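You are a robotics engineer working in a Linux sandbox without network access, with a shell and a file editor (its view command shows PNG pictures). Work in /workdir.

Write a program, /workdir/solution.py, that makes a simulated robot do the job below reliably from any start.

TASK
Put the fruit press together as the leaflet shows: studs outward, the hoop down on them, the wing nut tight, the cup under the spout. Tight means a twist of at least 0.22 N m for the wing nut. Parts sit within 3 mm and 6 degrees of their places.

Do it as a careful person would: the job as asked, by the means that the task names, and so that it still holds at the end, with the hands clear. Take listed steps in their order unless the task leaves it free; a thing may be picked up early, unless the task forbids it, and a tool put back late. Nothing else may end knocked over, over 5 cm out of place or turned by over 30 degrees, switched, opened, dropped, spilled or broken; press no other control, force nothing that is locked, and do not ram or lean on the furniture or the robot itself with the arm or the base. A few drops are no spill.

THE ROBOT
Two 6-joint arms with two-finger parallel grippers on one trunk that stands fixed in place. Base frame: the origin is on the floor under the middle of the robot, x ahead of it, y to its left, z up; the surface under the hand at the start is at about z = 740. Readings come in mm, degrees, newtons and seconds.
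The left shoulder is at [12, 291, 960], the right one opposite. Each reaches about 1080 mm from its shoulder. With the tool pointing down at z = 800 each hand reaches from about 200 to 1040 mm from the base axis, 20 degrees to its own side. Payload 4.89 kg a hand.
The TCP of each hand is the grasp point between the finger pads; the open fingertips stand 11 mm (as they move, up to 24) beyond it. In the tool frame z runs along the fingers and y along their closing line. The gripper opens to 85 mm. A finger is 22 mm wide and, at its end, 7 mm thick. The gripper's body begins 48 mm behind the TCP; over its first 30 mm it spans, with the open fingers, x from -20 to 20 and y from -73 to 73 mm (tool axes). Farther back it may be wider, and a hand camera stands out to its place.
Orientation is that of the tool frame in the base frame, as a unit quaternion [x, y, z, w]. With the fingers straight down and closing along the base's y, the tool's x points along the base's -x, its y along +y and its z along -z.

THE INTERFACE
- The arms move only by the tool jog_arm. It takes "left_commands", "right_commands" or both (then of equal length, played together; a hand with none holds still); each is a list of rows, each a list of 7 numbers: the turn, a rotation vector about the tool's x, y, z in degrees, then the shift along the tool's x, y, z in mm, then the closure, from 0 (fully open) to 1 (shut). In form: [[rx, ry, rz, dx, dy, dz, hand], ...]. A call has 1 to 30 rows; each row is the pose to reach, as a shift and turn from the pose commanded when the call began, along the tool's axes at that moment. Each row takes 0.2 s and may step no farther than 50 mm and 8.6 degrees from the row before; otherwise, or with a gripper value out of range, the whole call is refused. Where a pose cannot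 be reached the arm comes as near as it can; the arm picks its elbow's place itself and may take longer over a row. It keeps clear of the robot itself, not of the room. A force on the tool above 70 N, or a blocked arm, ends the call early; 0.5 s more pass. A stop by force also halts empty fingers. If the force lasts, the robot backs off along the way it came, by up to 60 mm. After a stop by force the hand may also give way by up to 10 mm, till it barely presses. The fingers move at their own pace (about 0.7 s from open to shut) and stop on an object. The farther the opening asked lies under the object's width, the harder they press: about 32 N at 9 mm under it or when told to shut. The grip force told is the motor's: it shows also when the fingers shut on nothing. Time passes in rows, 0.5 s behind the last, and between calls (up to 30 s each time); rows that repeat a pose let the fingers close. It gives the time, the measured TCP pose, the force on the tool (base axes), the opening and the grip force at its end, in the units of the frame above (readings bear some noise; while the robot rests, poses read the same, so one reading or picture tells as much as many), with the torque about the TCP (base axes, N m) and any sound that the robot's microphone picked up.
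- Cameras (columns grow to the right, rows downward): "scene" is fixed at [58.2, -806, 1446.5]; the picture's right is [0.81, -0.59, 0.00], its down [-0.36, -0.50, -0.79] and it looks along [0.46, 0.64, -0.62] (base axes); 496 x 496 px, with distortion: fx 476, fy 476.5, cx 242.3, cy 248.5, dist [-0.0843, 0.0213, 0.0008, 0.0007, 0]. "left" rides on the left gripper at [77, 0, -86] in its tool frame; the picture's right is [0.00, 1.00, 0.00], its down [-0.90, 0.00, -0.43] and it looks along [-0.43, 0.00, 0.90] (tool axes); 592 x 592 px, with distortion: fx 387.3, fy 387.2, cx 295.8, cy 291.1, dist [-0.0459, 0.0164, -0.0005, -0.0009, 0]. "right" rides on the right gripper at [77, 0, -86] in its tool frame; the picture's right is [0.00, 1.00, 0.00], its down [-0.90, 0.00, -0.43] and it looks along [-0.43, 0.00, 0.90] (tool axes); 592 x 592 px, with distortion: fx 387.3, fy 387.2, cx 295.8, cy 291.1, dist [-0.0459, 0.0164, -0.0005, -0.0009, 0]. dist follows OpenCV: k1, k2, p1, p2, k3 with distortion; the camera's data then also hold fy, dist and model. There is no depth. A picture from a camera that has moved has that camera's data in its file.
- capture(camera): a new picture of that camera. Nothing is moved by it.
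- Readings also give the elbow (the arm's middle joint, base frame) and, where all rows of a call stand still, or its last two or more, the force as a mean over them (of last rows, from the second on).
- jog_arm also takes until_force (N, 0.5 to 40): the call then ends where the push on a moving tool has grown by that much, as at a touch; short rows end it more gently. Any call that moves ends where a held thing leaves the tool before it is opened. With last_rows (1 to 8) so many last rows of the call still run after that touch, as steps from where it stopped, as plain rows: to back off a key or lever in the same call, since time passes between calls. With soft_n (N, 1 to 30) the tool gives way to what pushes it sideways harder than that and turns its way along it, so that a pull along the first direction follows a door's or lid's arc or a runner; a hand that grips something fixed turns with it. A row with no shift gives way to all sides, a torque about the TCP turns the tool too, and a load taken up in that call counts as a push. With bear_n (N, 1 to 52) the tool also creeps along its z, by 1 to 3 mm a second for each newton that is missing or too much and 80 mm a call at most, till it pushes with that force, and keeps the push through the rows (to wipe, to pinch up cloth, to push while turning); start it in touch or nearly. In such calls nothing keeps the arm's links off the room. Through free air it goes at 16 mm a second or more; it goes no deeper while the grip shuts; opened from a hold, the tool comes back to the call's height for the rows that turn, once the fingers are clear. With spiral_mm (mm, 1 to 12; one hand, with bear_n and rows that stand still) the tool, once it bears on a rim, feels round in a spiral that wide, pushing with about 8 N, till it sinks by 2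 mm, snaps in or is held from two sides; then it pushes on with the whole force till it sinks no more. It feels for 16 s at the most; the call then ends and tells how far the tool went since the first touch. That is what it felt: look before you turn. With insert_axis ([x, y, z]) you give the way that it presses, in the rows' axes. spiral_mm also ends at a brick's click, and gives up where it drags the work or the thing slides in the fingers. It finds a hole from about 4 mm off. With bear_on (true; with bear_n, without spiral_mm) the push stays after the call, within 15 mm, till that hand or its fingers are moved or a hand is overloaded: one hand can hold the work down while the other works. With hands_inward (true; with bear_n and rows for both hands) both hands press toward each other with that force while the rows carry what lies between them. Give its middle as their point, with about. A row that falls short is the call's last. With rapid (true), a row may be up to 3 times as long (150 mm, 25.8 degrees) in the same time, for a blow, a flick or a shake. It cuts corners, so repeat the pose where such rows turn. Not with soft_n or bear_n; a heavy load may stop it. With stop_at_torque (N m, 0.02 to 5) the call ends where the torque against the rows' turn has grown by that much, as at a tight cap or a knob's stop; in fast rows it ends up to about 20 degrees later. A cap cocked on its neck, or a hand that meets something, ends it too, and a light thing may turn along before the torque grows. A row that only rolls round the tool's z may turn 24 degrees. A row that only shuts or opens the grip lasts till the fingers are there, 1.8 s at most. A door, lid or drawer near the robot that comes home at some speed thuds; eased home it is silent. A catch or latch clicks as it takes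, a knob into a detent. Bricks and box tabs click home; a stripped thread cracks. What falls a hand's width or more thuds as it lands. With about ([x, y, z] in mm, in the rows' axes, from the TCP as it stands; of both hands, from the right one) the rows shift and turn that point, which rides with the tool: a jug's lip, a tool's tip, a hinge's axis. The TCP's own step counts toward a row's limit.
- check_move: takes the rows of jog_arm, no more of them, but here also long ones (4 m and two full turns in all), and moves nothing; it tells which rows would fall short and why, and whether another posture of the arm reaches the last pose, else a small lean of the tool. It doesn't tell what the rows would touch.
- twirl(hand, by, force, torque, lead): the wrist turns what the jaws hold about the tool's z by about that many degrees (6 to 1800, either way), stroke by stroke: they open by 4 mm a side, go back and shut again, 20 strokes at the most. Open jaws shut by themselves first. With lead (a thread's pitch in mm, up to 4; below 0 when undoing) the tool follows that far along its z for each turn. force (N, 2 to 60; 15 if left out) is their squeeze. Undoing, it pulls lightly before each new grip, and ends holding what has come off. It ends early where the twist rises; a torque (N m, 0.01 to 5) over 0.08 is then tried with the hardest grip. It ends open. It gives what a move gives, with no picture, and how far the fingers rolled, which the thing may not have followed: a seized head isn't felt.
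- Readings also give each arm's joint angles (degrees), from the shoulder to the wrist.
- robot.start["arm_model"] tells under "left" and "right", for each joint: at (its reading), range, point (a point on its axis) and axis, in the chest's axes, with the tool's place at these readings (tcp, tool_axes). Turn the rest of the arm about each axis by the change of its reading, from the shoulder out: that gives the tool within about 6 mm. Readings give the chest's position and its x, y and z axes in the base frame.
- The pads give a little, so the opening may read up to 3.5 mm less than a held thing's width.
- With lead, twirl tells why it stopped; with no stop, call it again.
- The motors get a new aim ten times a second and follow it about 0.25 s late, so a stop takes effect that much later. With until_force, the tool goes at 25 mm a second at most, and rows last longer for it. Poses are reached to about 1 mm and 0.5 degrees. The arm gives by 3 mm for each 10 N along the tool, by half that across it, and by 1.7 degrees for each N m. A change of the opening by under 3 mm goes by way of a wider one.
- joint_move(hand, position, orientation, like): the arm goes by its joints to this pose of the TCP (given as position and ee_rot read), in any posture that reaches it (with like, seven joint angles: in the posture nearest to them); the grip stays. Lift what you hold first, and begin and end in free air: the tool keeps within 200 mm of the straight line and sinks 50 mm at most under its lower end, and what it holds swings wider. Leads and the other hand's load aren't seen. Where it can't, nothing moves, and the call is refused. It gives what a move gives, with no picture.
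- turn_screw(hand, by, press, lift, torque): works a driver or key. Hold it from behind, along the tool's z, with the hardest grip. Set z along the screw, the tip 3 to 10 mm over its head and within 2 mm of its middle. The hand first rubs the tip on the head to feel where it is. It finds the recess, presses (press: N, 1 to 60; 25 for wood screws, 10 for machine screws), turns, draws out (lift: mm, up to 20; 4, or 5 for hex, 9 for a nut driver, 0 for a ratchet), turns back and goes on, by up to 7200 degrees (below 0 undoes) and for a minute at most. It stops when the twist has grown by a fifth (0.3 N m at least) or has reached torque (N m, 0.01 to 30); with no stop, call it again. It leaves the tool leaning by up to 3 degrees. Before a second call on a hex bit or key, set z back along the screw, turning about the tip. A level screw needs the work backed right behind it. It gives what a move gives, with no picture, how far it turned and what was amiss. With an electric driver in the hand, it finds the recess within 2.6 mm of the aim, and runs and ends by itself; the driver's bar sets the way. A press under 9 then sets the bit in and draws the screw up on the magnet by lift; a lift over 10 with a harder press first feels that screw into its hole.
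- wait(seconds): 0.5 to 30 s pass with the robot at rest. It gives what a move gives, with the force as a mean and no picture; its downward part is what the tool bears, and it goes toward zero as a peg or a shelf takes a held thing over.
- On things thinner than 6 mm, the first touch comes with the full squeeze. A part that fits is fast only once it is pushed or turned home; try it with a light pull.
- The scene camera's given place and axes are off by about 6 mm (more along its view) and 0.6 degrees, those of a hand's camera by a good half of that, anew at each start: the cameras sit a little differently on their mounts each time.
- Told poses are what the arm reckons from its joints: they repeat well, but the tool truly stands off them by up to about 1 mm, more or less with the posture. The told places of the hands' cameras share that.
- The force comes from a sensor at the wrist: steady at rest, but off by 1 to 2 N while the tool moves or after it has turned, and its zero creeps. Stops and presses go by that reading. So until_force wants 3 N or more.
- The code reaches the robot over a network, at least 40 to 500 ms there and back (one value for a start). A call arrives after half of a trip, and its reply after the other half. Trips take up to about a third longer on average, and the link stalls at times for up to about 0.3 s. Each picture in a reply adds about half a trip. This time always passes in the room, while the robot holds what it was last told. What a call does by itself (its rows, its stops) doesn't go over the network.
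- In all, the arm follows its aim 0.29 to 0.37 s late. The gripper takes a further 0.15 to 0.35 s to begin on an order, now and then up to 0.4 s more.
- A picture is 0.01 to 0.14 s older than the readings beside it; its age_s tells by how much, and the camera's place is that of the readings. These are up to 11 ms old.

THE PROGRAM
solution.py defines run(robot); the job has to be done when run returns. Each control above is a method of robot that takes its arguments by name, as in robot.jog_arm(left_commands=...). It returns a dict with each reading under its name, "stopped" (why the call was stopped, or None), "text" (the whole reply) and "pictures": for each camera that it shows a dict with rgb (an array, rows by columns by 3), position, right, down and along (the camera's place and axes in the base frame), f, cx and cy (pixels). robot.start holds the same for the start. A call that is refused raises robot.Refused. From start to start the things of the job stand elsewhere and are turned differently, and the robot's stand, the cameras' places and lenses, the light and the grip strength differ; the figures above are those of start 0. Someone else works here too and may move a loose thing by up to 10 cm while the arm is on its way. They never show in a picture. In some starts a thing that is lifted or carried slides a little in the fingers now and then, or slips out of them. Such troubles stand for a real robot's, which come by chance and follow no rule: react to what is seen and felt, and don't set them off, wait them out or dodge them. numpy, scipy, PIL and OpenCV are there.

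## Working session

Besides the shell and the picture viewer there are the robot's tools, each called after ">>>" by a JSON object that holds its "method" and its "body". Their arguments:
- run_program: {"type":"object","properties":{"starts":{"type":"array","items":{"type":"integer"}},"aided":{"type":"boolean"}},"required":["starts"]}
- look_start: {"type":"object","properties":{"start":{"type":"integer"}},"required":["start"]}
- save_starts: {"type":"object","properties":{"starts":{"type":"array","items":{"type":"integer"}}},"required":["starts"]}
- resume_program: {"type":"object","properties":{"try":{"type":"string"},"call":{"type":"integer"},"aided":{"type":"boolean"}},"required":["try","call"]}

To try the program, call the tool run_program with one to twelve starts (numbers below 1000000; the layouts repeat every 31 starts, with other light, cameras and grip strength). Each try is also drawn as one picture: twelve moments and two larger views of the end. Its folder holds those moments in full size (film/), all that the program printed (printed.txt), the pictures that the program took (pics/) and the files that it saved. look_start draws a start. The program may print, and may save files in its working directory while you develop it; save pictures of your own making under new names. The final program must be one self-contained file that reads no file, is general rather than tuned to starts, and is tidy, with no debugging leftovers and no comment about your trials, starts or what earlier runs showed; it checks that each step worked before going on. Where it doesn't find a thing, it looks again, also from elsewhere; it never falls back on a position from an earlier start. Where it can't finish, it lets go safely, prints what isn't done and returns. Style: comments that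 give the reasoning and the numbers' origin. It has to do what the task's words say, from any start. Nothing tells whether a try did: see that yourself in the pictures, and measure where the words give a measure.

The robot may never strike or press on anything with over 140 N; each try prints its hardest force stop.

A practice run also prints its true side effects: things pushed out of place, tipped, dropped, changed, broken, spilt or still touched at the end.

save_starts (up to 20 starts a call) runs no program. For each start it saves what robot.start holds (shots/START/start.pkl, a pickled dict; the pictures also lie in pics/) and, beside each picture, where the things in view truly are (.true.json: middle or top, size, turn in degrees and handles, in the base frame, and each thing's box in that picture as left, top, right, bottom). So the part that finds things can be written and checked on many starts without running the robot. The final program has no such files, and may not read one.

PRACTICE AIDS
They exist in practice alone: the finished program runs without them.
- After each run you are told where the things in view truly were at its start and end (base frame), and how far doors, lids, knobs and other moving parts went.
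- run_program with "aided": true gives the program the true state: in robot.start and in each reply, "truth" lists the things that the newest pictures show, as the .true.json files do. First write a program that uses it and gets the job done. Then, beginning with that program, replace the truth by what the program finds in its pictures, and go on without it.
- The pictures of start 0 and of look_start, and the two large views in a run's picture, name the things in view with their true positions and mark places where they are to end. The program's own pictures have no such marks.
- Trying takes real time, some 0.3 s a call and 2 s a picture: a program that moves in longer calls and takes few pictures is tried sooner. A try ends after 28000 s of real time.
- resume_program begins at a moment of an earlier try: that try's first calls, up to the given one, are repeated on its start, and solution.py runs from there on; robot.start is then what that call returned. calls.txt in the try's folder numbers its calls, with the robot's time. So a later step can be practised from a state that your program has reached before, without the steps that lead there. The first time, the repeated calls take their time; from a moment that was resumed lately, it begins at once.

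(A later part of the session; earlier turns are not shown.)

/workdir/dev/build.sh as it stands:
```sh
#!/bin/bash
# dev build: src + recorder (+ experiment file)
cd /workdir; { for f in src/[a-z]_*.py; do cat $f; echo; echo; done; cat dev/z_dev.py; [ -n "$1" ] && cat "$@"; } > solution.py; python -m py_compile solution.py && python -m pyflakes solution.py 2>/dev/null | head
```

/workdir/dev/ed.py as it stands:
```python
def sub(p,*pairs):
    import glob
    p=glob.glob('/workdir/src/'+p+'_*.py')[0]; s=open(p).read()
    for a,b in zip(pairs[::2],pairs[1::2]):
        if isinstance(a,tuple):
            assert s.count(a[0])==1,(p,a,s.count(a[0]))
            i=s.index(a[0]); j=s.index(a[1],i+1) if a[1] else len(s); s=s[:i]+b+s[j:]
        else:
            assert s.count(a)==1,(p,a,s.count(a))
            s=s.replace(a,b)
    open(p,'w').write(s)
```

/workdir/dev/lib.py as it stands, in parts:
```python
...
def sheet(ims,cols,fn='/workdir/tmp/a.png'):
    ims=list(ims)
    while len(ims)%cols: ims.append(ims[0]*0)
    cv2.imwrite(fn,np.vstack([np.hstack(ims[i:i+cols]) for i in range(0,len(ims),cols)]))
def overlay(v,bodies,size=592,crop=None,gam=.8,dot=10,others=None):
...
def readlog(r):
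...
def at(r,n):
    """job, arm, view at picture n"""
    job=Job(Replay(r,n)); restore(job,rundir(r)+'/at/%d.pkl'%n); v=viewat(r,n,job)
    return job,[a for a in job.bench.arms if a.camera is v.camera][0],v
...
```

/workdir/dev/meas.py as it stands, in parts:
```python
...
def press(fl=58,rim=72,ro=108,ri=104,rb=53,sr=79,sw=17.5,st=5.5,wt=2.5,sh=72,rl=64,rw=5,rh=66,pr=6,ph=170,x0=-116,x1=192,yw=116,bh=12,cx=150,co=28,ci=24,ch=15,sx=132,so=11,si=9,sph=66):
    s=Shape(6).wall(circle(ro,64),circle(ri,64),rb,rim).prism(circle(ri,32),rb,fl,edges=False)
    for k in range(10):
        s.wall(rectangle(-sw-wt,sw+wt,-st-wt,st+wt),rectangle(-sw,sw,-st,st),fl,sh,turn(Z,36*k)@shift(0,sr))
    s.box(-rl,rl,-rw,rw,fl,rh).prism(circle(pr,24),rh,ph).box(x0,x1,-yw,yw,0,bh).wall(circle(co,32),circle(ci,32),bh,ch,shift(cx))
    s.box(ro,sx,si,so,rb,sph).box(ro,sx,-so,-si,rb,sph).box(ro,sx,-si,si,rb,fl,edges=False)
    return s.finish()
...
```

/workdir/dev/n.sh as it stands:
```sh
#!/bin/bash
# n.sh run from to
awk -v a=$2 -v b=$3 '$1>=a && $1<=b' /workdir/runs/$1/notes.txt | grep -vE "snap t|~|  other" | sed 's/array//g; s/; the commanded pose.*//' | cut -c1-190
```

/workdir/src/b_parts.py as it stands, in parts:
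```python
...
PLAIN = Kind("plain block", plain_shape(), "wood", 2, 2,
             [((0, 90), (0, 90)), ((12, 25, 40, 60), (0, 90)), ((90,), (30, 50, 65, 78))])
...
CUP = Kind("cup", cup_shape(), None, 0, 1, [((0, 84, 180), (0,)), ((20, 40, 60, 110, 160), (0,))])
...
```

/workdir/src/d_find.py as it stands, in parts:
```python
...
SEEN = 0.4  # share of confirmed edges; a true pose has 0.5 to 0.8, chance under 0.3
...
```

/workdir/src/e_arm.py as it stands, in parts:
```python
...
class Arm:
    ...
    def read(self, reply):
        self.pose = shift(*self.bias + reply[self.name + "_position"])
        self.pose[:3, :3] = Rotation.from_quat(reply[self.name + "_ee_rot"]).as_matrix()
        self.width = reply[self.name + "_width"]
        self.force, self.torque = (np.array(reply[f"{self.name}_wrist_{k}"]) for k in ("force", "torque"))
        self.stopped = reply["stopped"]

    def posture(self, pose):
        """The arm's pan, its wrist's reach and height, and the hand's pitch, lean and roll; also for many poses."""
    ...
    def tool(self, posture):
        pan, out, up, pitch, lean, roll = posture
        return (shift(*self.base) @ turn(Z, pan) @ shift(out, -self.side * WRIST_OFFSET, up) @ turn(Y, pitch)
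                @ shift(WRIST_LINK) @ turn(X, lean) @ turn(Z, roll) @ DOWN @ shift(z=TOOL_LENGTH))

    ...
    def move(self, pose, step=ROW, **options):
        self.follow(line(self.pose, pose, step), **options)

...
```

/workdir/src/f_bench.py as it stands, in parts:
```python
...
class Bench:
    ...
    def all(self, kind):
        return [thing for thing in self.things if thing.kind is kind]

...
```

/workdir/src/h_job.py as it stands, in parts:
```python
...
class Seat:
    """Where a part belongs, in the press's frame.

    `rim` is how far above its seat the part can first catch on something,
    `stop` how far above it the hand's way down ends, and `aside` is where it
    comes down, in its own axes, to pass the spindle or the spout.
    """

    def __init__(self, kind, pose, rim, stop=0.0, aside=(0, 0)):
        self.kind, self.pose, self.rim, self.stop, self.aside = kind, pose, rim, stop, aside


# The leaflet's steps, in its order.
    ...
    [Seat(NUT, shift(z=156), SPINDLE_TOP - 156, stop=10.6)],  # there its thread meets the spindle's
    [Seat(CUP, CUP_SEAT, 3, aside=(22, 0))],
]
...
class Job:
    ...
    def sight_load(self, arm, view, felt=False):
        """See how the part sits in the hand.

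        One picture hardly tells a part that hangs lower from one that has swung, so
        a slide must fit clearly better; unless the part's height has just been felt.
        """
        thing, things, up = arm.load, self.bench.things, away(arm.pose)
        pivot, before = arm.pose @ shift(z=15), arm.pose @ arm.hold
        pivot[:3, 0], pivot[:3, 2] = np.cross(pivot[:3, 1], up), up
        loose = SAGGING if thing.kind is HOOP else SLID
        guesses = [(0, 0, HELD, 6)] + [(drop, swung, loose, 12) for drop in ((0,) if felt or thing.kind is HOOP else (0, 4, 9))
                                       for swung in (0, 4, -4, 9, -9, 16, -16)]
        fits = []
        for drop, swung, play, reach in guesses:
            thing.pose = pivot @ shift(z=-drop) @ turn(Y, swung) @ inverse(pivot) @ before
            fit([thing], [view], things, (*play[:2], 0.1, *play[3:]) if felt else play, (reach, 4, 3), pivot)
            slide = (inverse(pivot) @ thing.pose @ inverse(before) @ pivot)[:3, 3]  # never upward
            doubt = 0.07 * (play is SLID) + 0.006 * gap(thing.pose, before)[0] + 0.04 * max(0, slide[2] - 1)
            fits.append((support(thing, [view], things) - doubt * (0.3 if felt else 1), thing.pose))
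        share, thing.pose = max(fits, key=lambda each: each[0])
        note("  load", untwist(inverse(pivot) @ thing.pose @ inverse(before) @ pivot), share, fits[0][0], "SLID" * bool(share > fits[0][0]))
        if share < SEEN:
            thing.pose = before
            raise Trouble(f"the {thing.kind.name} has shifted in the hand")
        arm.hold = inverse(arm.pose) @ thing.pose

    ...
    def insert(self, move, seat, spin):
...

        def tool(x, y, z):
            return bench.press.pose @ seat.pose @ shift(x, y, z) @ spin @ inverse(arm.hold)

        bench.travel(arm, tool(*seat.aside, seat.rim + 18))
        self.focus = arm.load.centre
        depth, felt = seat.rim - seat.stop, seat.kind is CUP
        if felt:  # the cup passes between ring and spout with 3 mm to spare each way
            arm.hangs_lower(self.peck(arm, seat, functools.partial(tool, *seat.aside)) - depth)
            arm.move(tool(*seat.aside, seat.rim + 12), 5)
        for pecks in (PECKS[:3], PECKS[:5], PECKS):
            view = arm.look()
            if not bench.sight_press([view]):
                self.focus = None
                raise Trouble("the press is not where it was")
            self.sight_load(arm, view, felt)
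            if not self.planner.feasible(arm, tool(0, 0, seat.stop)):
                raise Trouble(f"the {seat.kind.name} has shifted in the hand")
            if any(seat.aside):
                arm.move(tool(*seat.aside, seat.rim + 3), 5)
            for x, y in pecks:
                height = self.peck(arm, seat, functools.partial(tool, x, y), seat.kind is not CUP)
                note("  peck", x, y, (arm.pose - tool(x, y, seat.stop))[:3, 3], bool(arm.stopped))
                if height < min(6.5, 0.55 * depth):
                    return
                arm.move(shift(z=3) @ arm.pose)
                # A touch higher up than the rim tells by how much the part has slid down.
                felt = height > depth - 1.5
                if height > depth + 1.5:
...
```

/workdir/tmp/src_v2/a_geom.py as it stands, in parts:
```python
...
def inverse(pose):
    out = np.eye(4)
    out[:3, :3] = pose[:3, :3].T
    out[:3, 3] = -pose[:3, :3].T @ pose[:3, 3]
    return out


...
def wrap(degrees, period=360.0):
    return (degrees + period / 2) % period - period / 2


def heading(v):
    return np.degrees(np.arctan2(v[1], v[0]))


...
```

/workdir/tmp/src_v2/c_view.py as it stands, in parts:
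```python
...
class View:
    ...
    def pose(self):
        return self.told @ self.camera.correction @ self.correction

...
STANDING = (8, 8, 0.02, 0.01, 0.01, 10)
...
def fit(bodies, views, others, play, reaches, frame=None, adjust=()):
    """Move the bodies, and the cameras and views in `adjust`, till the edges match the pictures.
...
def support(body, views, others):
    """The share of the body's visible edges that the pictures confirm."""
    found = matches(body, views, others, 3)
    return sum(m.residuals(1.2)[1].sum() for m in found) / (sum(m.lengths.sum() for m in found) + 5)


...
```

```bash
cd /workdir; grep -hE "press|peck|sits" runs/022_start132/notes.txt | awk '$1>560 && $1<640 || $1>700' | head -20; for s in 151 152 153 148; do tail -7 runs/022_start$s/notes.txt | grep -E "press|peck|sits|load"; done; cat > tmp/t.py <<'E'
exec(open('/workdir/dev/lib.py').read())
r='022_start132'; ims=[]
for n in (639,652,744):
    job,arm,v=at(r,n); ims.append(overlay(v,[job.bench.press]+job.bench.all(CUP),560,dot=8,others=job.bench.things)); print(job.bench.press.pose[:3,3],arm.pose[:3,3],arm.posture(arm.pose))
sheet(ims,3)
E
python tmp/t.py
```

```text
572   press [-0.1 0.4 -0.1 0 0 0] 0.67
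585   press [0 -0.3 -0.1 0 0 0] 0.65
598   press [-0.1 -0.1 0 0 0 0] 0.66
611   press [0 0.3 0.2 0 0 0] 0.65
624   press [0.8 -0.1 -0.1 0 0 0] 0.65
639   press [-2.8 -0.6 -1.3 0 -0.1 0] 0.66
701   peck 2 0 [0.3 -0.5 2.8] True
704   peck -2 0 [0 -0.4 3.5] True
734   press [0 0.3 0.1 0 0 0] 0.64
737   peck 0 0 [-0.4 0 2.2] True
740   peck 1 0 [0.3 -0.4 0.1] True
744   press [2.6 0.1 0.5 0.1 0.1 -0.1] 0.67
744   sits [0.2 0.4 -0.6 -0.1 -0.6 -0.4] 0.69 0.00
629   press [0 0.3 -0.4 0.2 0 -0.1] 0.65
629   load [0.8 -0.7 0 0 -0.7 0] 0.67 0.67 
632   peck 0 0 [0 -0.1 0.7] True
636   press [-0.2 -0.3 -0.1 -0.1 0 0.1] 0.72
636   sits [-0.6 0.3 -1.2 -0.1 0.9 -0.9] 0.77 0.00
639   press [-0.1 0.7 -0.5 -0.1 0 -0.3] 0.57
639   load [0.4 0 -0.1 0.4 0.5 0] 0.55 0.55 
642   peck 0 0 [0.4 -0.2 0.7] True
646   press [0.4 -0.7 0.2 0 -0.1 0.3] 0.64
646   sits [0.7 -0.3 -0.7 -0.2 -1 0.5] 0.66 0.00
675   press [0.3 0 0 0 0 -0.1] 0.62
675   load [-0.4 0.3 -0.1 0 0.5 0] 0.70 0.70 
678   peck 0 0 [0.4 -0.1 0.1] True
682   press [0.2 0 0.1 0 0 0] 0.69
682   sits [1.1 0.2 -1 -0.1 -1.2 -1.8] 0.73 0.00
549   press [0.2 0 0.1 0 0 0] 0.64
549   load [0.9 0.2 0 0.2 -2.5 0] 0.70 0.70 
552   peck 0 0 [-0.2 -0.3 2.4] True
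555   peck 1 0 [0.2 -0.7 0] True
559   press [2.8 0 0.5 0 0.1 0] 0.67
559   sits [-0.2 0.1 -0.8 0.2 0.6 -1.5] 0.70 0.00
[823.16 230.57 739.98] [821.2   51.31 806.13] [-21.   745.15  80.86   0.57  15.01  93.26]
[822.59 233.35 738.71] [820.81  54.41 805.73] [-21.17 744.29  79.14   0.67  16.32  93.02]
[822.72 233.4  738.88] [820.51  73.31 841.04] [-19.61 734.69 115.53   0.46  15.05  91.87]
```

View /workdir/tmp/a.png

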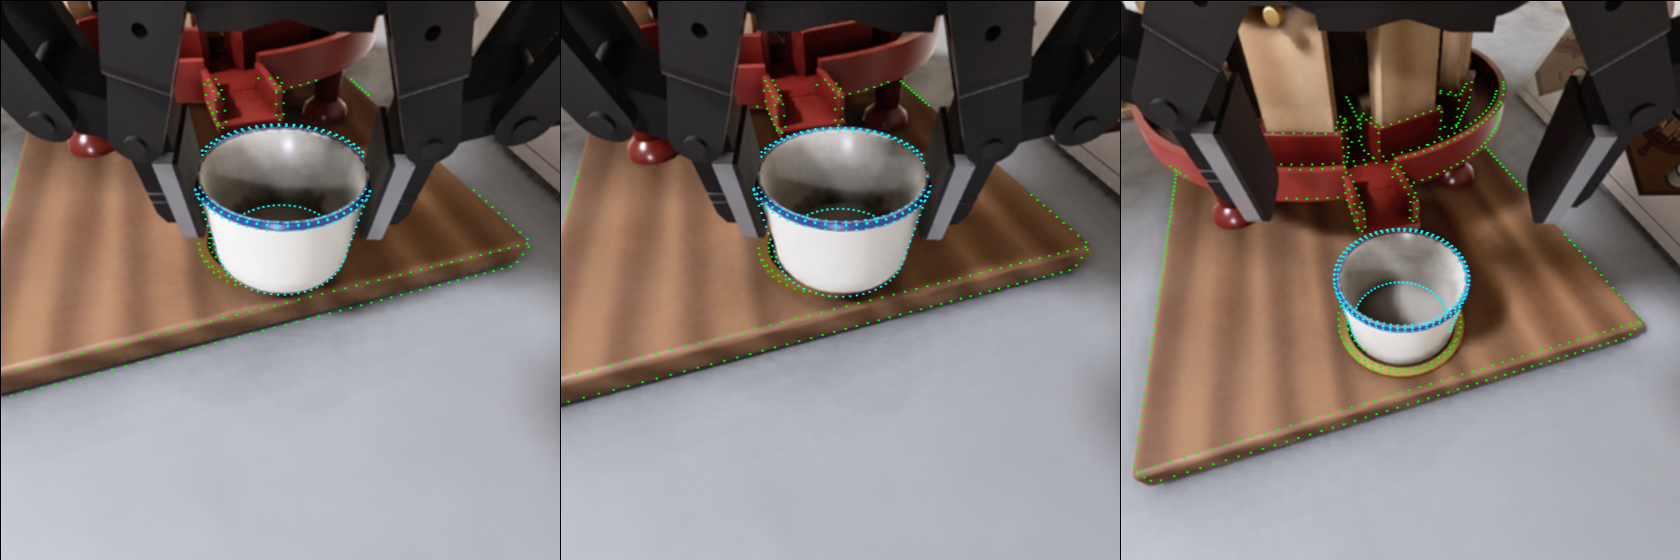

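```bash
cd /workdir; python - <<'E'
exec(open('dev/ed.py').read())
sub('h','''    comes down, in its own axes, to pass the spindle or the spout.
''','''    comes down, in its own axes, to pass the spindle or the spout. From
    `outlook` above the rim the camera sees enough of the press, and `play` is
    about what the fit leaves.
''',"aside=(0, 0)):\n","aside=(0, 0), outlook=12, play=1):\n","kind, pose, rim, stop, aside\n","kind, pose, rim, stop, aside\n        self.outlook, self.play = outlook, play\n",
"aside=(22, 0))","aside=(22, 0), outlook=60, play=2)",
"- depth)\n            arm.move(tool(*seat.aside, seat.rim + 12), 5)","- depth)\n            arm.move(tool(*seat.aside, seat.rim + seat.outlook), 5)",
"seat.rim + 12), 5)\n        raise","seat.rim + seat.outlook), 5)\n        raise",
"for x, y in pecks:","for x, y in seat.play * np.array(pecks):",
"        if share < SEEN:\n            thing.pose = before","        if share < SEEN - 0.05:\n            thing.pose = before")
E
dev/build.sh; free -m; (for i in $(seq 200); do free -m | awk 'NR==2{print $7}'; sleep 10; done > tmp/mon.txt 2>&1 &)
```

```text
               total        used        free      shared  buff/cache   available
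Mem:            3984         355        3538          13         326        3629
Swap:              0           0           0
```

>>> {"method": "run_program", "body": {"starts": [156,174,161,159,160,164,166,169,170]}}

```text
start 156: the program ran to its end; ended at 1743 s after 833 calls; force stops 0; side effects: none; picture: runs/028_start156/film.png
truly, at the start (base frame, mm): press base middle [765.0, -31.0, 825.0], turned -91.0 degrees; basket stave middle [530.0, 322.0, 789.0], turned 127.0 degrees; basket stave middle [716.0, 400.0, 789.0], turned 106.0 degrees; basket stave middle [541.0, 111.0, 789.0], turned -33.0 degrees; basket stave middle [610.0, 310.0, 800.0], turned -180.0 degrees; basket stave middle [615.0, 366.0, 799.0], turned 122.0 degrees; basket stave middle [614.0, 464.0, 789.0], turned 173.0 degrees; basket stave middle [557.0, 451.0, 789.0], turned 176.0 degrees; basket stave middle [541.0, 237.0, 789.0], turned 170.0 degrees; basket stave middle [601.0, 104.0, 789.0], turned 164.0 degrees; basket stave middle [635.0, 165.0, 799.0], turned -90.0 degrees; iron hoop middle [851.0, 338.0, 748.0], turned 88.0 degrees; half round board middle [579.0, -357.0, 754.0], turned -87.0 degrees; notched block middle [835.0, -275.0, 757.0], turned 22.0 degrees; plain block middle [638.0, -563.0, 757.0], turned 144.0 degrees; half round board middle [698.0, -317.0, 754.0], turned -124.0 degrees
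truly, at the end (base frame, mm): press base middle [764.0, -31.0, 825.0], turned -91.0 degrees; basket stave middle [740.0, 85.0, 853.0], turned -163.0 degrees; basket stave middle [848.0, 5.0, 853.0], turned 89.0 degrees; basket stave middle [698.0, 54.0, 853.0], turned -127.0 degrees; basket stave middle [681.0, 6.0, 853.0], turned -90.0 degrees; basket stave middle [789.0, -75.0, 853.0], turned 18.0 degrees; basket stave middle [833.0, 53.0, 853.0], turned 125.0 degrees; basket stave middle [791.0, 84.0, 853.0], turned 162.0 degrees; basket stave middle [697.0, -43.0, 853.0], turned -55.0 degrees; basket stave middle [832.0, -44.0, 853.0], turned 54.0 degrees; basket stave middle [739.0, -74.0, 853.0], turned -19.0 degrees; iron hoop middle [765.0, 5.0, 878.0], turned 66.0 degrees; half round board middle [802.0, 5.0, 818.0], turned -90.0 degrees; notched block middle [764.0, 33.0, 835.0], turned -90.0 degrees; plain block middle [792.0, 4.0, 861.0], turned -179.0 degrees; half round board middle [726.0, 5.0, 818.0], turned 89.0 degrees
Trying again: a part is stuck in the rack.
Trying again: a part is stuck in the rack.
Trying again: a part is stuck in the rack.
Trying again: a part is stuck in the rack.
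Trying again: a part is stuck in the rack.
The press is put together.

start 174: the program ran to its end; ended at 1335 s after 657 calls; force stops 0; side effects: none; picture: runs/028_start174/film.png
truly, at the start (base frame, mm): press base middle [736.0, 147.0, 825.0], turned -88.0 degrees; basket stave middle [481.0, 413.0, 789.0], turned 28.0 degrees; basket stave middle [790.0, 356.0, 789.0], turned 16.0 degrees; basket stave middle [647.0, 640.0, 789.0], turned -130.0 degrees; basket stave middle [494.0, 513.0, 789.0], turned -62.0 degrees; basket stave middle [574.0, 637.0, 789.0], turned 76.0 degrees; basket stave middle [734.0, 377.0, 789.0], turned -75.0 degrees; basket stave middle [659.0, 361.0, 789.0], turned 148.0 degrees; basket stave middle [558.0, 364.0, 766.0], turned 0.0 degrees; basket stave middle [612.0, 711.0, 789.0], turned 166.0 degrees; basket stave middle [482.0, 172.0, 789.0], turned -26.0 degrees; iron hoop middle [814.0, 576.0, 748.0], turned 162.0 degrees; half round board middle [519.0, -154.0, 754.0], turned -81.0 degrees; notched block middle [666.0, -63.0, 757.0], turned 96.0 degrees; plain block middle [832.0, -147.0, 757.0], turned -99.0 degrees; half round board middle [630.0, -183.0, 754.0], turned -81.0 degrees
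truly, at the end (base frame, mm): press base middle [736.0, 147.0, 825.0], turned -88.0 degrees; basket stave middle [712.0, 103.0, 853.0], turned -16.0 degrees; basket stave middle [669.0, 132.0, 853.0], turned -52.0 degrees; basket stave middle [801.0, 235.0, 853.0], turned 128.0 degrees; basket stave middle [762.0, 105.0, 853.0], turned 20.0 degrees; basket stave middle [804.0, 137.0, 853.0], turned 56.0 degrees; basket stave middle [757.0, 264.0, 853.0], turned 164.0 degrees; basket stave middle [706.0, 261.0, 853.0], turned -160.0 degrees; basket stave middle [651.0, 180.0, 853.0], turned -88.0 degrees; basket stave middle [818.0, 187.0, 853.0], turned 92.0 degrees; basket stave middle [666.0, 229.0, 853.0], turned -124.0 degrees; iron hoop middle [735.0, 183.0, 878.0], turned -52.0 degrees; half round board middle [773.0, 185.0, 818.0], turned -87.0 degrees; notched block middle [736.0, 155.0, 835.0], turned 93.0 degrees; plain block middle [706.0, 180.0, 861.0], turned 5.0 degrees; half round board middle [696.0, 181.0, 818.0], turned 93.0 degrees
Trying again: the fingers missed the notched block.
The press is put together.

start 161: the program ran to its end; ended at 1184 s after 579 calls; force stops 0; side effects: none; picture: runs/028_start161/film.png
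truly, at the start (base frame, mm): press base middle [911.0, -102.0, 825.0], turned -91.0 degrees; basket stave middle [805.0, 375.0, 789.0], turned -29.0 degrees; basket stave middle [979.0, 154.0, 789.0], turned -168.0 degrees; basket stave middle [665.0, 242.0, 789.0], turned -60.0 degrees; basket stave middle [713.0, 405.0, 789.0], turned 36.0 degrees; basket stave middle [679.0, 186.0, 789.0], turned 138.0 degrees; basket stave middle [830.0, 271.0, 789.0], turned 97.0 degrees; basket stave middle [676.0, 311.0, 789.0], turned -100.0 degrees; basket stave middle [890.0, 139.0, 789.0], turned 13.0 degrees; basket stave middle [756.0, 95.0, 799.0], turned -107.0 degrees; basket stave middle [795.0, 434.0, 789.0], turned -21.0 degrees; iron hoop middle [955.0, 305.0, 748.0], turned -179.0 degrees; half round board middle [796.0, -400.0, 754.0], turned -85.0 degrees; notched block middle [917.0, -506.0, 757.0], turned 74.0 degrees; plain block middle [801.0, -296.0, 757.0], turned 84.0 degrees; half round board middle [1062.0, -547.0, 754.0], turned -64.0 degrees
truly, at the end (base frame, mm): press base middle [911.0, -102.0, 825.0], turned -91.0 degrees; basket stave middle [844.0, -113.0, 853.0], turned -56.0 degrees; basket stave middle [828.0, -64.0, 853.0], turned -91.0 degrees; basket stave middle [980.0, -18.0, 853.0], turned 125.0 degrees; basket stave middle [936.0, -144.0, 853.0], turned 17.0 degrees; basket stave middle [995.0, -68.0, 853.0], turned 89.0 degrees; basket stave middle [845.0, -16.0, 853.0], turned -127.0 degrees; basket stave middle [939.0, 13.0, 853.0], turned 161.0 degrees; basket stave middle [977.0, -117.0, 853.0], turned 52.0 degrees; basket stave middle [885.0, -144.0, 853.0], turned -19.0 degrees; basket stave middle [888.0, 14.0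, 853.0], turned -163.0 degrees; iron hoop middle [912.0, -64.0, 878.0], turned 165.0 degrees; half round board middle [952.0, -67.0, 818.0], turned -91.0 degrees; notched block middle [912.0, -38.0, 835.0], turned 88.0 degrees; plain block middle [884.0, -66.0, 861.0], turned -1.0 degrees; half round board middle [873.0, -65.0, 818.0], turned 89.0 degrees
Trying again: the hoop does not sit right.
Not done: hoop, wing nut, cup

start 159: the program ran to its end; ended at 1216 s after 592 calls; force stops 0; side effects: none; picture: runs/028_start159/film.png
truly, at the start (base frame, mm): press base middle [789.0, 20.0, 825.0], turned -87.0 degrees; basket stave middle [619.0, 196.0, 789.0], turned 80.0 degrees; basket stave middle [528.0, 390.0, 789.0], turned -57.0 degrees; basket stave middle [561.0, 552.0, 789.0], turned 129.0 degrees; basket stave middle [881.0, 216.0, 789.0], turned -44.0 degrees; basket stave middle [834.0, 504.0, 789.0], turned -158.0 degrees; basket stave middle [629.0, 553.0, 789.0], turned -92.0 degrees; basket stave middle [712.0, 519.0, 789.0], turned -26.0 degrees; basket stave middle [538.0, 257.0, 789.0], turned 17.0 degrees; basket stave middle [781.0, 521.0, 789.0], turned -101.0 degrees; basket stave middle [696.0, 226.0, 789.0], turned 95.0 degrees; iron hoop middle [814.0, 365.0, 748.0], turned -88.0 degrees; half round board middle [566.0, -213.0, 754.0], turned 83.0 degrees; notched block middle [839.0, -202.0, 757.0], turned -65.0 degrees; plain block middle [885.0, -341.0, 757.0], turned 162.0 degrees; half round board middle [696.0, -267.0, 754.0], turned -67.0 degrees
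truly, at the end (base frame, mm): press base middle [789.0, 20.0, 825.0], turned -87.0 degrees; basket stave middle [858.0, 10.0, 853.0], turned 57.0 degrees; basket stave middle [766.0, -24.0, 853.0], turned -15.0 degrees; basket stave middle [853.0, 108.0, 853.0], turned 129.0 degrees; basket stave middle [704.0, 52.0, 853.0], turned -87.0 degrees; basket stave middle [809.0, 137.0, 853.0], turned 165.0 degrees; basket stave middle [817.0, -22.0, 853.0], turned 21.0 degrees; basket stave middle [871.0, 60.0, 853.0], turned 93.0 degrees; basket stave middle [723.0, 3.0, 853.0], turned -51.0 degrees; basket stave middle [758.0, 133.0, 853.0], turned -159.0 degrees; basket stave middle [718.0, 102.0, 853.0], turned -123.0 degrees; iron hoop middle [789.0, 55.0, 878.0], turned -123.0 degrees; half round board middle [825.0, 58.0, 818.0], turned -87.0 degrees; notched block middle [786.0, 84.0, 835.0], turned -87.0 degrees; plain block middle [760.0, 53.0, 861.0], turned -176.0 degrees; half round board middle [749.0, 53.0, 818.0], turned 94.0 degrees
Trying again: the left arm stopped short: stopped in row 13 (left hand): the held thing left the tool; the commanded pose is now the measured one.
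The press is put together.

start 160: the program ran to its end; ended at 1499 s after 676 calls; force stops 0; side effects: none; picture: runs/028_start160/film.png
truly, at the start (base frame, mm): press base middle [654.0, -131.0, 825.0], turned -94.0 degrees; basket stave middle [732.0, 90.0, 789.0], turned -22.0 degrees; basket stave middle [637.0, 317.0, 789.0], turned -154.0 degrees; basket stave middle [379.0, 127.0, 789.0], turned 48.0 degrees; basket stave middle [391.0, 273.0, 789.0], turned 77.0 degrees; basket stave middle [388.0, 74.0, 789.0], turned 103.0 degrees; basket stave middle [441.0, 394.0, 789.0], turned 49.0 degrees; basket stave middle [646.0, 129.0, 789.0], turned 46.0 degrees; basket stave middle [488.0, 205.0, 799.0], turned -89.0 degrees; basket stave middle [504.0, 388.0, 789.0], turned -120.0 degrees; basket stave middle [382.0, 197.0, 789.0], turned 5.0 degrees; iron hoop middle [771.0, 295.0, 748.0], turned 85.0 degrees; half round board middle [410.0, -429.0, 754.0], turned -96.0 degrees; notched block middle [458.0, -266.0, 757.0], turned -146.0 degrees; plain block middle [446.0, -594.0, 757.0], turned 96.0 degrees; half round board middle [514.0, -442.0, 754.0], turned -93.0 degrees
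truly, at the end (base frame, mm): press base middle [654.0, -131.0, 825.0], turned -94.0 degrees; basket stave middle [676.0, -177.0, 853.0], turned 14.0 degrees; basket stave middle [689.0, -18.0, 853.0], turned 158.0 degrees; basket stave middle [720.0, -149.0, 853.0], turned 50.0 degrees; basket stave middle [637.0, -14.0, 853.0], turned -166.0 degrees; basket stave middle [740.0, -102.0, 853.0], turned 85.0 degrees; basket stave middle [624.0, -173.0, 853.0], turned -23.0 degrees; basket stave middle [573.0, -89.0, 853.0], turned -94.0 degrees; basket stave middle [586.0, -139.0, 853.0], turned -58.0 degrees; basket stave middle [727.0, -52.0, 853.0], turned 122.0 degrees; basket stave middle [593.0, -42.0, 853.0], turned -130.0 degrees; iron hoop middle [657.0, -96.0, 878.0], turned -132.0 degrees; half round board middle [619.0, -93.0, 818.0], turned 86.0 degrees; notched block middle [655.0, -123.0, 835.0], turned -94.0 degrees; plain block middle [628.0, -94.0, 861.0], turned 177.0 degrees; half round board middle [695.0, -98.0, 818.0], turned -94.0 degrees
Trying again: the right arm stopped short: stopped in row 11 (right hand): the held thing left the tool; the commanded pose is now the measured one.
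Trying again: the right arm stopped short: stopped in row 12 (right hand): the held thing left the tool; the commanded pose is now the measured one.
Trying again: the right arm stopped short: stopped in row 9 (right hand): the held thing left the tool; the commanded pose is now the measured one.
Trying again: the left arm stopped short: stopped in row 11 (left hand): the held thing left the tool; the commanded pose is now the measured one.
Trying again: the left arm stopped short: stopped in row 14 (left hand): the held thing left the tool; the commanded pose is now the measured one.
The press is put together.

start 164: the program ran to its end; ended at 1568 s after 792 calls; force stops 0; side effects: none; picture: runs/028_start164/film.png
truly, at the start (base frame, mm): press base middle [580.0, 49.0, 825.0], turned -90.0 degrees; basket stave middle [493.0, 568.0, 789.0], turned 49.0 degrees; basket stave middle [522.0, 256.0, 789.0], turned -103.0 degrees; basket stave middle [547.0, 418.0, 789.0], turned 147.0 degrees; basket stave middle [397.0, 297.0, 799.0], turned -89.0 degrees; basket stave middle [333.0, 265.0, 789.0], turned 70.0 degrees; basket stave middle [426.0, 361.0, 799.0], turned 93.0 degrees; basket stave middle [623.0, 245.0, 789.0], turned -162.0 degrees; basket stave middle [699.0, 251.0, 789.0], turned -74.0 degrees; basket stave middle [335.0, 403.0, 789.0], turned -28.0 degrees; basket stave middle [338.0, 321.0, 789.0], turned 162.0 degrees; iron hoop middle [750.0, 419.0, 748.0], turned -108.0 degrees; half round board middle [375.0, -213.0, 754.0], turned -90.0 degrees; notched block middle [686.0, -214.0, 757.0], turned 174.0 degrees; plain block middle [498.0, -413.0, 757.0], turned 22.0 degrees; half round board middle [463.0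, -236.0, 754.0], turned -87.0 degrees
truly, at the end (base frame, mm): press base middle [580.0, 49.0, 825.0], turned -90.0 degrees; basket stave middle [663.0, 86.0, 853.0], turned 90.0 degrees; basket stave middle [605.0, 165.0, 853.0], turned 162.0 degrees; basket stave middle [513.0, 134.0, 853.0], turned -126.0 degrees; basket stave middle [606.0, 6.0, 853.0], turned 18.0 degrees; basket stave middle [513.0, 36.0, 853.0], turned -54.0 degrees; basket stave middle [647.0, 134.0, 853.0], turned 126.0 degrees; basket stave middle [554.0, 164.0, 853.0], turned -162.0 degrees; basket stave middle [554.0, 6.0, 853.0], turned -18.0 degrees; basket stave middle [648.0, 37.0, 853.0], turned 54.0 degrees; basket stave middle [497.0, 85.0, 853.0], turned -90.0 degrees; iron hoop middle [579.0, 86.0, 878.0], turned 143.0 degrees; half round board middle [541.0, 85.0, 818.0], turned 90.0 degrees; notched block middle [578.0, 113.0, 835.0], turned -89.0 degrees; plain block middle [552.0, 84.0, 861.0], turned -177.0 degrees; half round board middle [620.0, 87.0, 818.0], turned -88.0 degrees
Trying again: the notched block is not where it was.
Trying again: the stave does not go in.
The press is put together.

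start 166: the program ran to its end; ended at 1358 s after 588 calls; force stops 0; side effects: none; picture: runs/028_start166/film.png
truly, at the start (base frame, mm): press base middle [604.0, 130.0, 825.0], turned 90.0 degrees; basket stave middle [542.0, 663.0, 789.0], turned -52.0 degrees; basket stave middle [444.0, 630.0, 789.0], turned 37.0 degrees; basket stave middle [592.0, 376.0, 789.0], turned 65.0 degrees; basket stave middle [427.0, 317.0, 789.0], turned -156.0 degrees; basket stave middle [543.0, 476.0, 789.0], turned 113.0 degrees; basket stave middle [488.0, 560.0, 789.0], turned -97.0 degrees; basket stave middle [322.0, 353.0, 789.0], turned 78.0 degrees; basket stave middle [649.0, 327.0, 789.0], turned -19.0 degrees; basket stave middle [496.0, 398.0, 789.0], turned -102.0 degrees; basket stave middle [396.0, 710.0, 789.0], turned -65.0 degrees; iron hoop middle [720.0, 581.0, 748.0], turned 152.0 degrees; half round board middle [361.0, -181.0, 754.0], turned 38.0 degrees; notched block middle [515.0, -84.0, 757.0], turned 86.0 degrees; plain block middle [584.0, -177.0, 757.0], turned 167.0 degrees; half round board middle [494.0, -206.0, 754.0], turned -79.0 degrees
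truly, at the end (base frame, mm): press base middle [604.0, 130.0, 825.0], turned 90.0 degrees; basket stave middle [631.0, 14.0, 853.0], turned 18.0 degrees; basket stave middle [672.0, 45.0, 853.0], turned 54.0 degrees; basket stave middle [579.0, 15.0, 853.0], turned -18.0 degrees; basket stave middle [579.0, 173.0, 853.0], turned -162.0 degrees; basket stave middle [630.0, 173.0, 853.0], turned 162.0 degrees; basket stave middle [687.0, 95.0, 853.0], turned 89.0 degrees; basket stave middle [521.0, 94.0, 853.0], turned -89.0 degrees; basket stave middle [537.0, 45.0, 853.0], turned -54.0 degrees; basket stave middle [671.0, 142.0, 853.0], turned 126.0 degrees; basket stave middle [537.0, 143.0, 853.0], turned -125.0 degrees; iron hoop middle [604.0, 94.0, 878.0], turned -117.0 degrees; half round board middle [565.0, 94.0, 818.0], turned 90.0 degrees; notched block middle [603.0, 122.0, 835.0], turned 91.0 degrees; plain block middle [577.0, 92.0, 861.0], turned -177.0 degrees; half round board middle [643.0, 95.0, 818.0], turned -88.0 degrees
Trying again: the fingers missed the hoop.
The press is put together.

start 169: the program ran to its end; ended at 1159 s after 587 calls; force stops 0; side effects: none; picture: runs/028_start169/film.png
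truly, at the start (base frame, mm): press base middle [800.0, 28.0, 825.0], turned -85.0 degrees; basket stave middle [517.0, 355.0, 789.0], turned -145.0 degrees; basket stave middle [577.0, 579.0, 789.0], turned 113.0 degrees; basket stave middle [853.0, 507.0, 789.0], turned -115.0 degrees; basket stave middle [531.0, 298.0, 789.0], turned -22.0 degrees; basket stave middle [548.0, 214.0, 789.0], turned 7.0 degrees; basket stave middle [713.0, 232.0, 789.0], turned -94.0 degrees; basket stave middle [645.0, 582.0, 789.0], turned -37.0 degrees; basket stave middle [801.0, 239.0, 789.0], turned 106.0 degrees; basket stave middle [799.0, 533.0, 789.0], turned -43.0 degrees; basket stave middle [526.0, 464.0, 789.0], turned -67.0 degrees; iron hoop middle [795.0, 365.0, 748.0], turned -90.0 degrees; half round board middle [566.0, -204.0, 754.0], turned -85.0 degrees; notched block middle [928.0, -263.0, 757.0], turned 13.0 degrees; plain block middle [743.0, -200.0, 757.0], turned -66.0 degrees; half round board middle [637.0, -377.0, 754.0], turned 5.0 degrees
truly, at the end (base frame, mm): press base middle [800.0, 28.0, 825.0], turned -85.0 degrees; basket stave middle [830.0, -13.0, 853.0], turned 23.0 degrees; basket stave middle [764.0, 141.0, 853.0], turned -157.0 degrees; basket stave middle [860.0, 119.0, 853.0], turned 131.0 degrees; basket stave middle [734.0, 9.0, 853.0], turned -49.0 degrees; basket stave middle [869.0, 21.0, 853.0], turned 60.0 degrees; basket stave middle [714.0, 56.0, 853.0], turned -85.0 degrees; basket stave middle [778.0, -17.0, 853.0], turned -13.0 degrees; basket stave middle [725.0, 107.0, 853.0], turned -121.0 degrees; basket stave middle [880.0, 72.0, 853.0], turned 96.0 degrees; basket stave middle [816.0, 146.0, 853.0], turned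 167.0 degrees; iron hoop middle [796.0, 64.0, 878.0], turned 23.0 degrees; half round board middle [835.0, 68.0, 818.0], turned -84.0 degrees; notched block middle [794.0, 92.0, 835.0], turned 96.0 degrees; plain block middle [770.0, 60.0, 861.0], turned 7.0 degrees; half round board middle [760.0, 60.0, 818.0], turned 95.0 degrees
The press is put together.

start 170: the program ran to its end; ended at 1445 s after 692 calls; force stops 0; side effects: none; picture: runs/028_start170/film.png
truly, at the start (base frame, mm): press base middle [745.0, -44.0, 825.0], turned 95.0 degrees; basket stave middle [685.0, 293.0, 789.0], turned 162.0 degrees; basket stave middle [709.0, 243.0, 789.0], turned -150.0 degrees; basket stave middle [507.0, 140.0, 789.0], turned 127.0 degrees; basket stave middle [559.0, 147.0, 789.0], turned 51.0 degrees; basket stave middle [481.0, 414.0, 789.0], turned 54.0 degrees; basket stave middle [770.0, 505.0, 789.0], turned -136.0 degrees; basket stave middle [578.0, 584.0, 789.0], turned -122.0 degrees; basket stave middle [660.0, 434.0, 789.0], turned -157.0 degrees; basket stave middle [788.0, 156.0, 789.0], turned -174.0 degrees; basket stave middle [583.0, -115.0, 789.0], turned 112.0 degrees; iron hoop middle [853.0, 340.0, 748.0], turned -101.0 degrees; half round board middle [541.0, -224.0, 754.0], turned 101.0 degrees; notched block middle [750.0, -240.0, 757.0], turned -93.0 degrees; plain block middle [779.0, -295.0, 757.0], turned -94.0 degrees; half round board middle [635.0, -308.0, 754.0], turned -89.0 degrees
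truly, at the end (base frame, mm): press base middle [745.0, -44.0, 825.0], turned 95.0 degrees; basket stave middle [665.0, -88.0, 853.0], turned -85.0 degrees; basket stave middle [685.0, -135.0, 853.0], turned -49.0 degrees; basket stave middle [780.0, -157.0, 853.0], turned 23.0 degrees; basket stave middle [819.0, -123.0, 853.0], turned 60.0 degrees; basket stave middle [810.0, -25.0, 853.0], turned 131.0 degrees; basket stave middle [767.0, 1.0, 853.0], turned 167.0 degrees; basket stave middle [677.0, -37.0, 853.0], turned -121.0 degrees; basket stave middle [716.0, -3.0, 853.0], turned -157.0 degrees; basket stave middle [729.0, -162.0, 853.0], turned -13.0 degrees; basket stave middle [831.0, -72.0, 853.0], turned 95.0 degrees; iron hoop middle [749.0, -80.0, 878.0], turned -114.0 degrees; half round board middle [709.0, -84.0, 818.0], turned 96.0 degrees; notched block middle [745.0, -53.0, 835.0], turned 93.0 degrees; plain block middle [721.0, -81.0, 861.0], turned -174.0 degrees; half round board middle [785.0, -79.0, 818.0], turned -85.0 degrees
The press is put together.
```

```bash
cd /workdir; sort -n tmp/mon.txt | head -1; cp solution.py tmp/sol_028.py; cat > dev/sum.sh <<'E'
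#!/bin/bash
for d in /workdir/runs/$1_start*; do echo "== ${d##*start} tq $(grep '  torque' $d/notes.txt | tail -3 | awk '{printf "%s ",$3}') nut $(grep '  nut' $d/notes.txt | tail -1 | cut -d' ' -f6-) pecks $(grep -c peck $d/notes.txt) w $(grep '  weight' $d/notes.txt | awk '{printf "%s:%s ",$1,$3}') $(grep END $d/notes.txt | cut -d' ' -f3-6)"; grep -E "TROUBLE|no move|gone|EXC|REFUSED" $d/notes.txt | sed 's/TROUBLE//; s/the .* arm stopped short: stopped in//; s/; the comm.*//' | cut -c1-70 | head -12 | tr '\n' ';'; echo; done
E
chmod +x dev/sum.sh; dev/sum.sh 028; dev/n.sh 028_start161 400 480 | tail -12
```

```text
885
== 156 tq 0.05 0.02 0.34  nut [-0.2 0.1 0.2] 0.62 pecks 29 w 301:0.10 342:0.20 372:2.00 441:2.20 473:2.00 505:1.60 544:1.50 576:1.80  real 2786 cpu 86
384  a part is stuck in the rack;453  a part is stuck in the rack;485  a part is stuck in the rack;517  a part is stuck in the rack;556  a part is stuck in the rack;
== 159 tq 0.07 -0.00 0.42  nut [-0.2 0 0.1] 0.67 pecks 20 w  real 2095 cpu 76
379   row 13 (left hand): the held thing left the tool;
== 160 tq -0.01 0.03 0.38  nut [0.2 0.1 0.8] 0.72 pecks 23 w 411:1.00  real 2445 cpu 103
91   row 11 (right hand): the held thing left the tool;105   row 12 (right hand): the held thing left the tool;205   row 9 (right hand): the held thing left the tool;260   row 11 (left hand): the held thing left the tool;445   row 14 (left hand): the held thing left the tool;
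== 161 tq  nut  pecks 29 w 374:0.40  real 1653 cpu 100
464  the hoop does not sit right;472 no move hoop;510 no move hoop;545 no move hoop;
== 164 tq 0.03 0.15 0.39  nut [0.1 -0.3 0.4] 0.69 pecks 40 w 344:0.60 365:0.80  real 2888 cpu 87
103  the notched block is not where it was;280  the stave does not go in;
== 166 tq 0.04 0.03 0.46  nut [-0.3 0.1 0.7] 0.72 pecks 23 w  real 2304 cpu 83
384  the fingers missed the hoop;393 gone hoop [722 578.1 748.1] 0.04;
== 169 tq 0.04 0.04 0.38  nut [-0.2 0 0] 0.67 pecks 20 w  real 2056 cpu 75

== 170 tq 0.04 0.15 0.37  nut [-0.1 0.2 0.1] 0.75 pecks 20 w  real 2874 cpu 82

== 174 tq 0.03 0.27 0.48  nut [0.2 0 0.4] 0.74 pecks 21 w 379:0.60  real 2403 cpu 182
112  the fingers missed the notched block;121 gone notched block [662.9 -326.5 757] 0.01;
442   peck 0 0 [0.1 -0.4 -0.4] True
446   press [0 0.3 0.2 0 0 0] 0.67
446   sits [0.1 1.1 0.2 0.5 -0.3 0.3] 0.75 2.97
449 pick left hoop 3 tilt 45 [0.9 2.1] 0.62 0.00
453   width 3.50 3
457   press [-0.8 0.5 -0.1 0 0 0.1] 0.52
457   load [0.1 -0.5 -0.4 0.5 0.6 0.4] 0.80 0.77 SLID
460   peck 0 0 [0.5 0.6 -3] False
464   press [0 -0.7 -0.1 -0.1 -0.1 0.1] 0.54
464   sits [0.9 2.3 0.1 -0.2 -0.3 -0.3] 0.72 0.00
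464 TROUBLE the hoop does not sit right
472 no move hoop
```

```bash
cd /workdir; ls runs/028_start174 | grep -v snap; ls runs/028_start174/film runs/028_start174/pics | head -24 | tr '\n' ' '; for s in 174 164 166; do grep -E "pick|sits" runs/028_start$s/notes.txt | grep -A1 -E "plain|notched" | grep sits| cut -c1-60; echo; done; dev/n.sh 028_start156 436 600 | grep -vE "press|width|gather"
```

```text
at
calls.txt
film
film.png
log.pkl
notes.txt
pics
printed.txt
solution.py
runs/028_start174/film: 00_0s.png 01_34s.png 02_73s.png 03_161s.png 04_232s.png 05_330s.png 06_455s.png 07_627s.png 08_825s.png 09_1020s.png 10_1192s.png 11_1335s.png  runs/028_start174/pics: 000_left.json 000_left.png 000_right.json 000_right.png 000_scene.json 000_scene.png 001_scene.json 001_scene.png 002_left.json 103   sits [0.1 -0.7 -0.4 0 0.1 -0.1] 0.84 0.00
143   sits [-0.5 0.2 -0.4 0.3 0 -0.1] 0.82 0.00
162   sits [0.1 -0.3 -0.3 0.1 0 0.2] 0.93 0.00
181   sits [0.4 0.7 -0.3 0 -0.1 0.2] 0.91 0.00

100   sits [-0.6 0.1 -0.4 0.4 0.1 0.2] 0.77 0.00
129   sits [0 0.2 -0.5 0 0.1 0] 0.84 0.00
148   sits [0 -0.4 -0.4 -0.1 -0.1 0.2] 0.89 0.00
167   sits [-0.1 0.5 -0.5 0 -0.1 0.1] 0.90 0.00

99   sits [-0.3 -0.1 -0.7 0 0.2 0] 0.81 0.00
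121   sits [0 -0.2 -0.4 0.2 0.1 0.1] 0.77 0.00
140   sits [-0.4 -0.4 -0.6 0 0.1 0.1] 0.90 0.00
158   sits [0.1 -0.5 -0.6 0.1 0.1 0.2] 0.91 0.00

441   weight 2.20
453 TROUBLE a part is stuck in the rack
466 pick left stave 9.80 tilt 1 [0.9 0.1] 0.65 4.66
473   weight 2.00
485 TROUBLE a part is stuck in the rack
498 pick left stave 9.80 tilt 15 [1.1 -0.1] 0.66 4.55
505   weight 1.60
517 TROUBLE a part is stuck in the rack
535 studied [607.7 310.1 802.2] [0 0.1 10] 0.65 7.14
537 pick left stave 9.80 tilt 15 [0.3 -0.1] 0.69 4.68
544   weight 1.50
556 TROUBLE a part is stuck in the rack
569 pick left stave 9.80 tilt 15 [-0.5 0.3] 0.72 5.34
576   weight 1.80
599   load [0 0.2 -0.3 -0.1 -1.1 -0.1] 0.73 0.73 
```

```bash
cd /workdir; cat > tmp/t.py <<'E'
exec(open('/workdir/dev/lib.py').read())
L=readlog('028_start156')
for n in list(range(443,453))+list(range(580,595)):
    r=L[n][2]; print(n,r['left_position'][2],r['left_wrist_force'][2],r['left_width'],r['left_grip_force'],'|',r['right_position'],r['right_wrist_force'][2],(r['stopped'] or '')[:20]) if 'left_position' in r else 0
r='028_start174'; L=readlog(r)
for n in range(480,len(L)):
    if L[n][0]=='capture':
        job,arm,v=at(r,n); b=job.bench; o=[]
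        for t in b.all(PLAIN):
            g=b.press.pose@t.seat.pose; p=t.pose; fit([t],[v],b.things,STANDING,(8,4,3)); d=inverse(g)@t.pose; o+=[d[0,3],d[1,3],wrap(heading(d[:,0]),180),support(t,[v],b.things)]
        print(n,np.round(o,1))
E
python tmp/t.py; grep -E "  torque|stroke" runs/028_start174/notes.txt | tail -6 | sed 's/(left.*one//; s/(right.*one//'| cut -c1-70
```

```text
443 846.2 -1.7 9.9 42.4 | [678.8, -14.8, 966.8] -0.8 
444 846.3 -1.7 9.9 41.7 | [614.1, 184.5, 946.1] -0.6 
445 846.3 -1.2 9.9 42.2 | [615.5, 184.1, 845.7] -0.2 
446 846.4 -0.9 9.9 41.4 | [615.0, 234.3, 796.8] -0.6 
447 846.4 0.1 9.9 41.8 | [615.3, 234.5, 783.3] 0.7 stopped in row 10 (r
448 846.4 0.1 19.5 0.1 | [615.3, 234.5, 783.3] 0.3 
449 846.4 0.2 19.5 0.0 | [614.8, 233.3, 796.3] -0.4 
450 846.4 0.1 19.5 0.0 | [615.8, 185.4, 846.5] -0.4 
451 846.4 -0.1 29.4 0.1 | [615.7, 185.5, 846.4] -0.3 
452 896.0 -0.2 29.4 0.0 | [615.7, 185.5, 846.3] -0.2 
580 856.4 0.4 9.9 41.8 | [613.2, 184.2, 846.3] -0.3 
581 856.4 -0.3 9.9 41.5 | [612.1, 232.6, 796.1] -0.4 
582 856.3 -0.6 9.9 41.3 | [612.5, 232.3, 774.7] 0.5 stopped in row 15 (r
583 856.4 -2.5 9.9 41.8 | [612.4, 231.9, 774.1] 47.8 
584 857.4 -12.5 9.9 41.9 | [612.4, 231.9, 774.1] 48.1 
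585 859.6 -17.8 9.9 41.7 | [612.4, 231.9, 774.1] 48.4 
586 860.8 -14.5 9.9 41.3 | [612.4, 231.9, 774.1] 48.2 
587 862.6 -17.4 9.9 42.3 | [612.4, 232.0, 774.1] 48.4 
588 863.7 -14.5 9.9 41.9 | [612.4, 232.0, 774.1] 48.3 
589 865.3 -16.2 9.9 42.3 | [612.4, 232.0, 774.1] 48.3 
590 867.1 -16.8 9.9 41.4 | [612.4, 232.0, 774.1] 47.9 
591 875.4 -0.5 9.9 42.1 | [613.7, 231.8, 774.1] 47.3 
592 880.9 -0.8 9.9 42.3 | [613.7, 231.8, 774.1] 47.1 
593 880.3 -0.8 9.9 42.0 | [613.3, 233.4, 774.7] 6.2 
594 880.3 -0.3 9.9 41.5 | [612.5, 183.9, 843.1] -0.6 
480 [-0.6  0.   0.6  0.9 -0.6 -1.1  0.4  0.8]
495 [-0.6 -0.2  0.7  0.8 -0.7 -1.3  0.4  0.8]
508 [-0.5  0.2  0.8  0.9 -0.5 -1.1  0.5  0.8]
521 [-0.4  0.   0.9  0.9 -0.6 -1.2  0.6  0.8]
536 [-0.3  0.2  1.   0.8 -0.4 -1.1  0.7  0.8]
549 [-0.6  0.4  1.1  0.8 -0.8 -1.1  0.8  0.8]
585 [-1.   0.5  1.7  0.9 -1.  -1.4  1.7  0.8]
630 [-0.8 -0.3  2.2  0.8 -0.4 -3.   3.3  0.7]
633 [ 0.1 -0.3  0.4  0.  -0.4 -0.7 -0.   0. ]
645 [ 0.1 -0.3  0.4  0.  -0.4 -0.7 -0.   0. ]
655 [ 0.1 -0.3  0.4  0.  -0.4 -0.7 -0.   0. ]
544   stroke 25 None 0.02 [-2 2.4 0.1] -165.00
545   torque 0.03
580   stroke 42 None 0.36 [2.7 -1 1.5] -47.35
581   torque 0.27
625   stroke 40 None 0.44 [-2.2 0.7 2.5] 102.83
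626   torque 0.48
```

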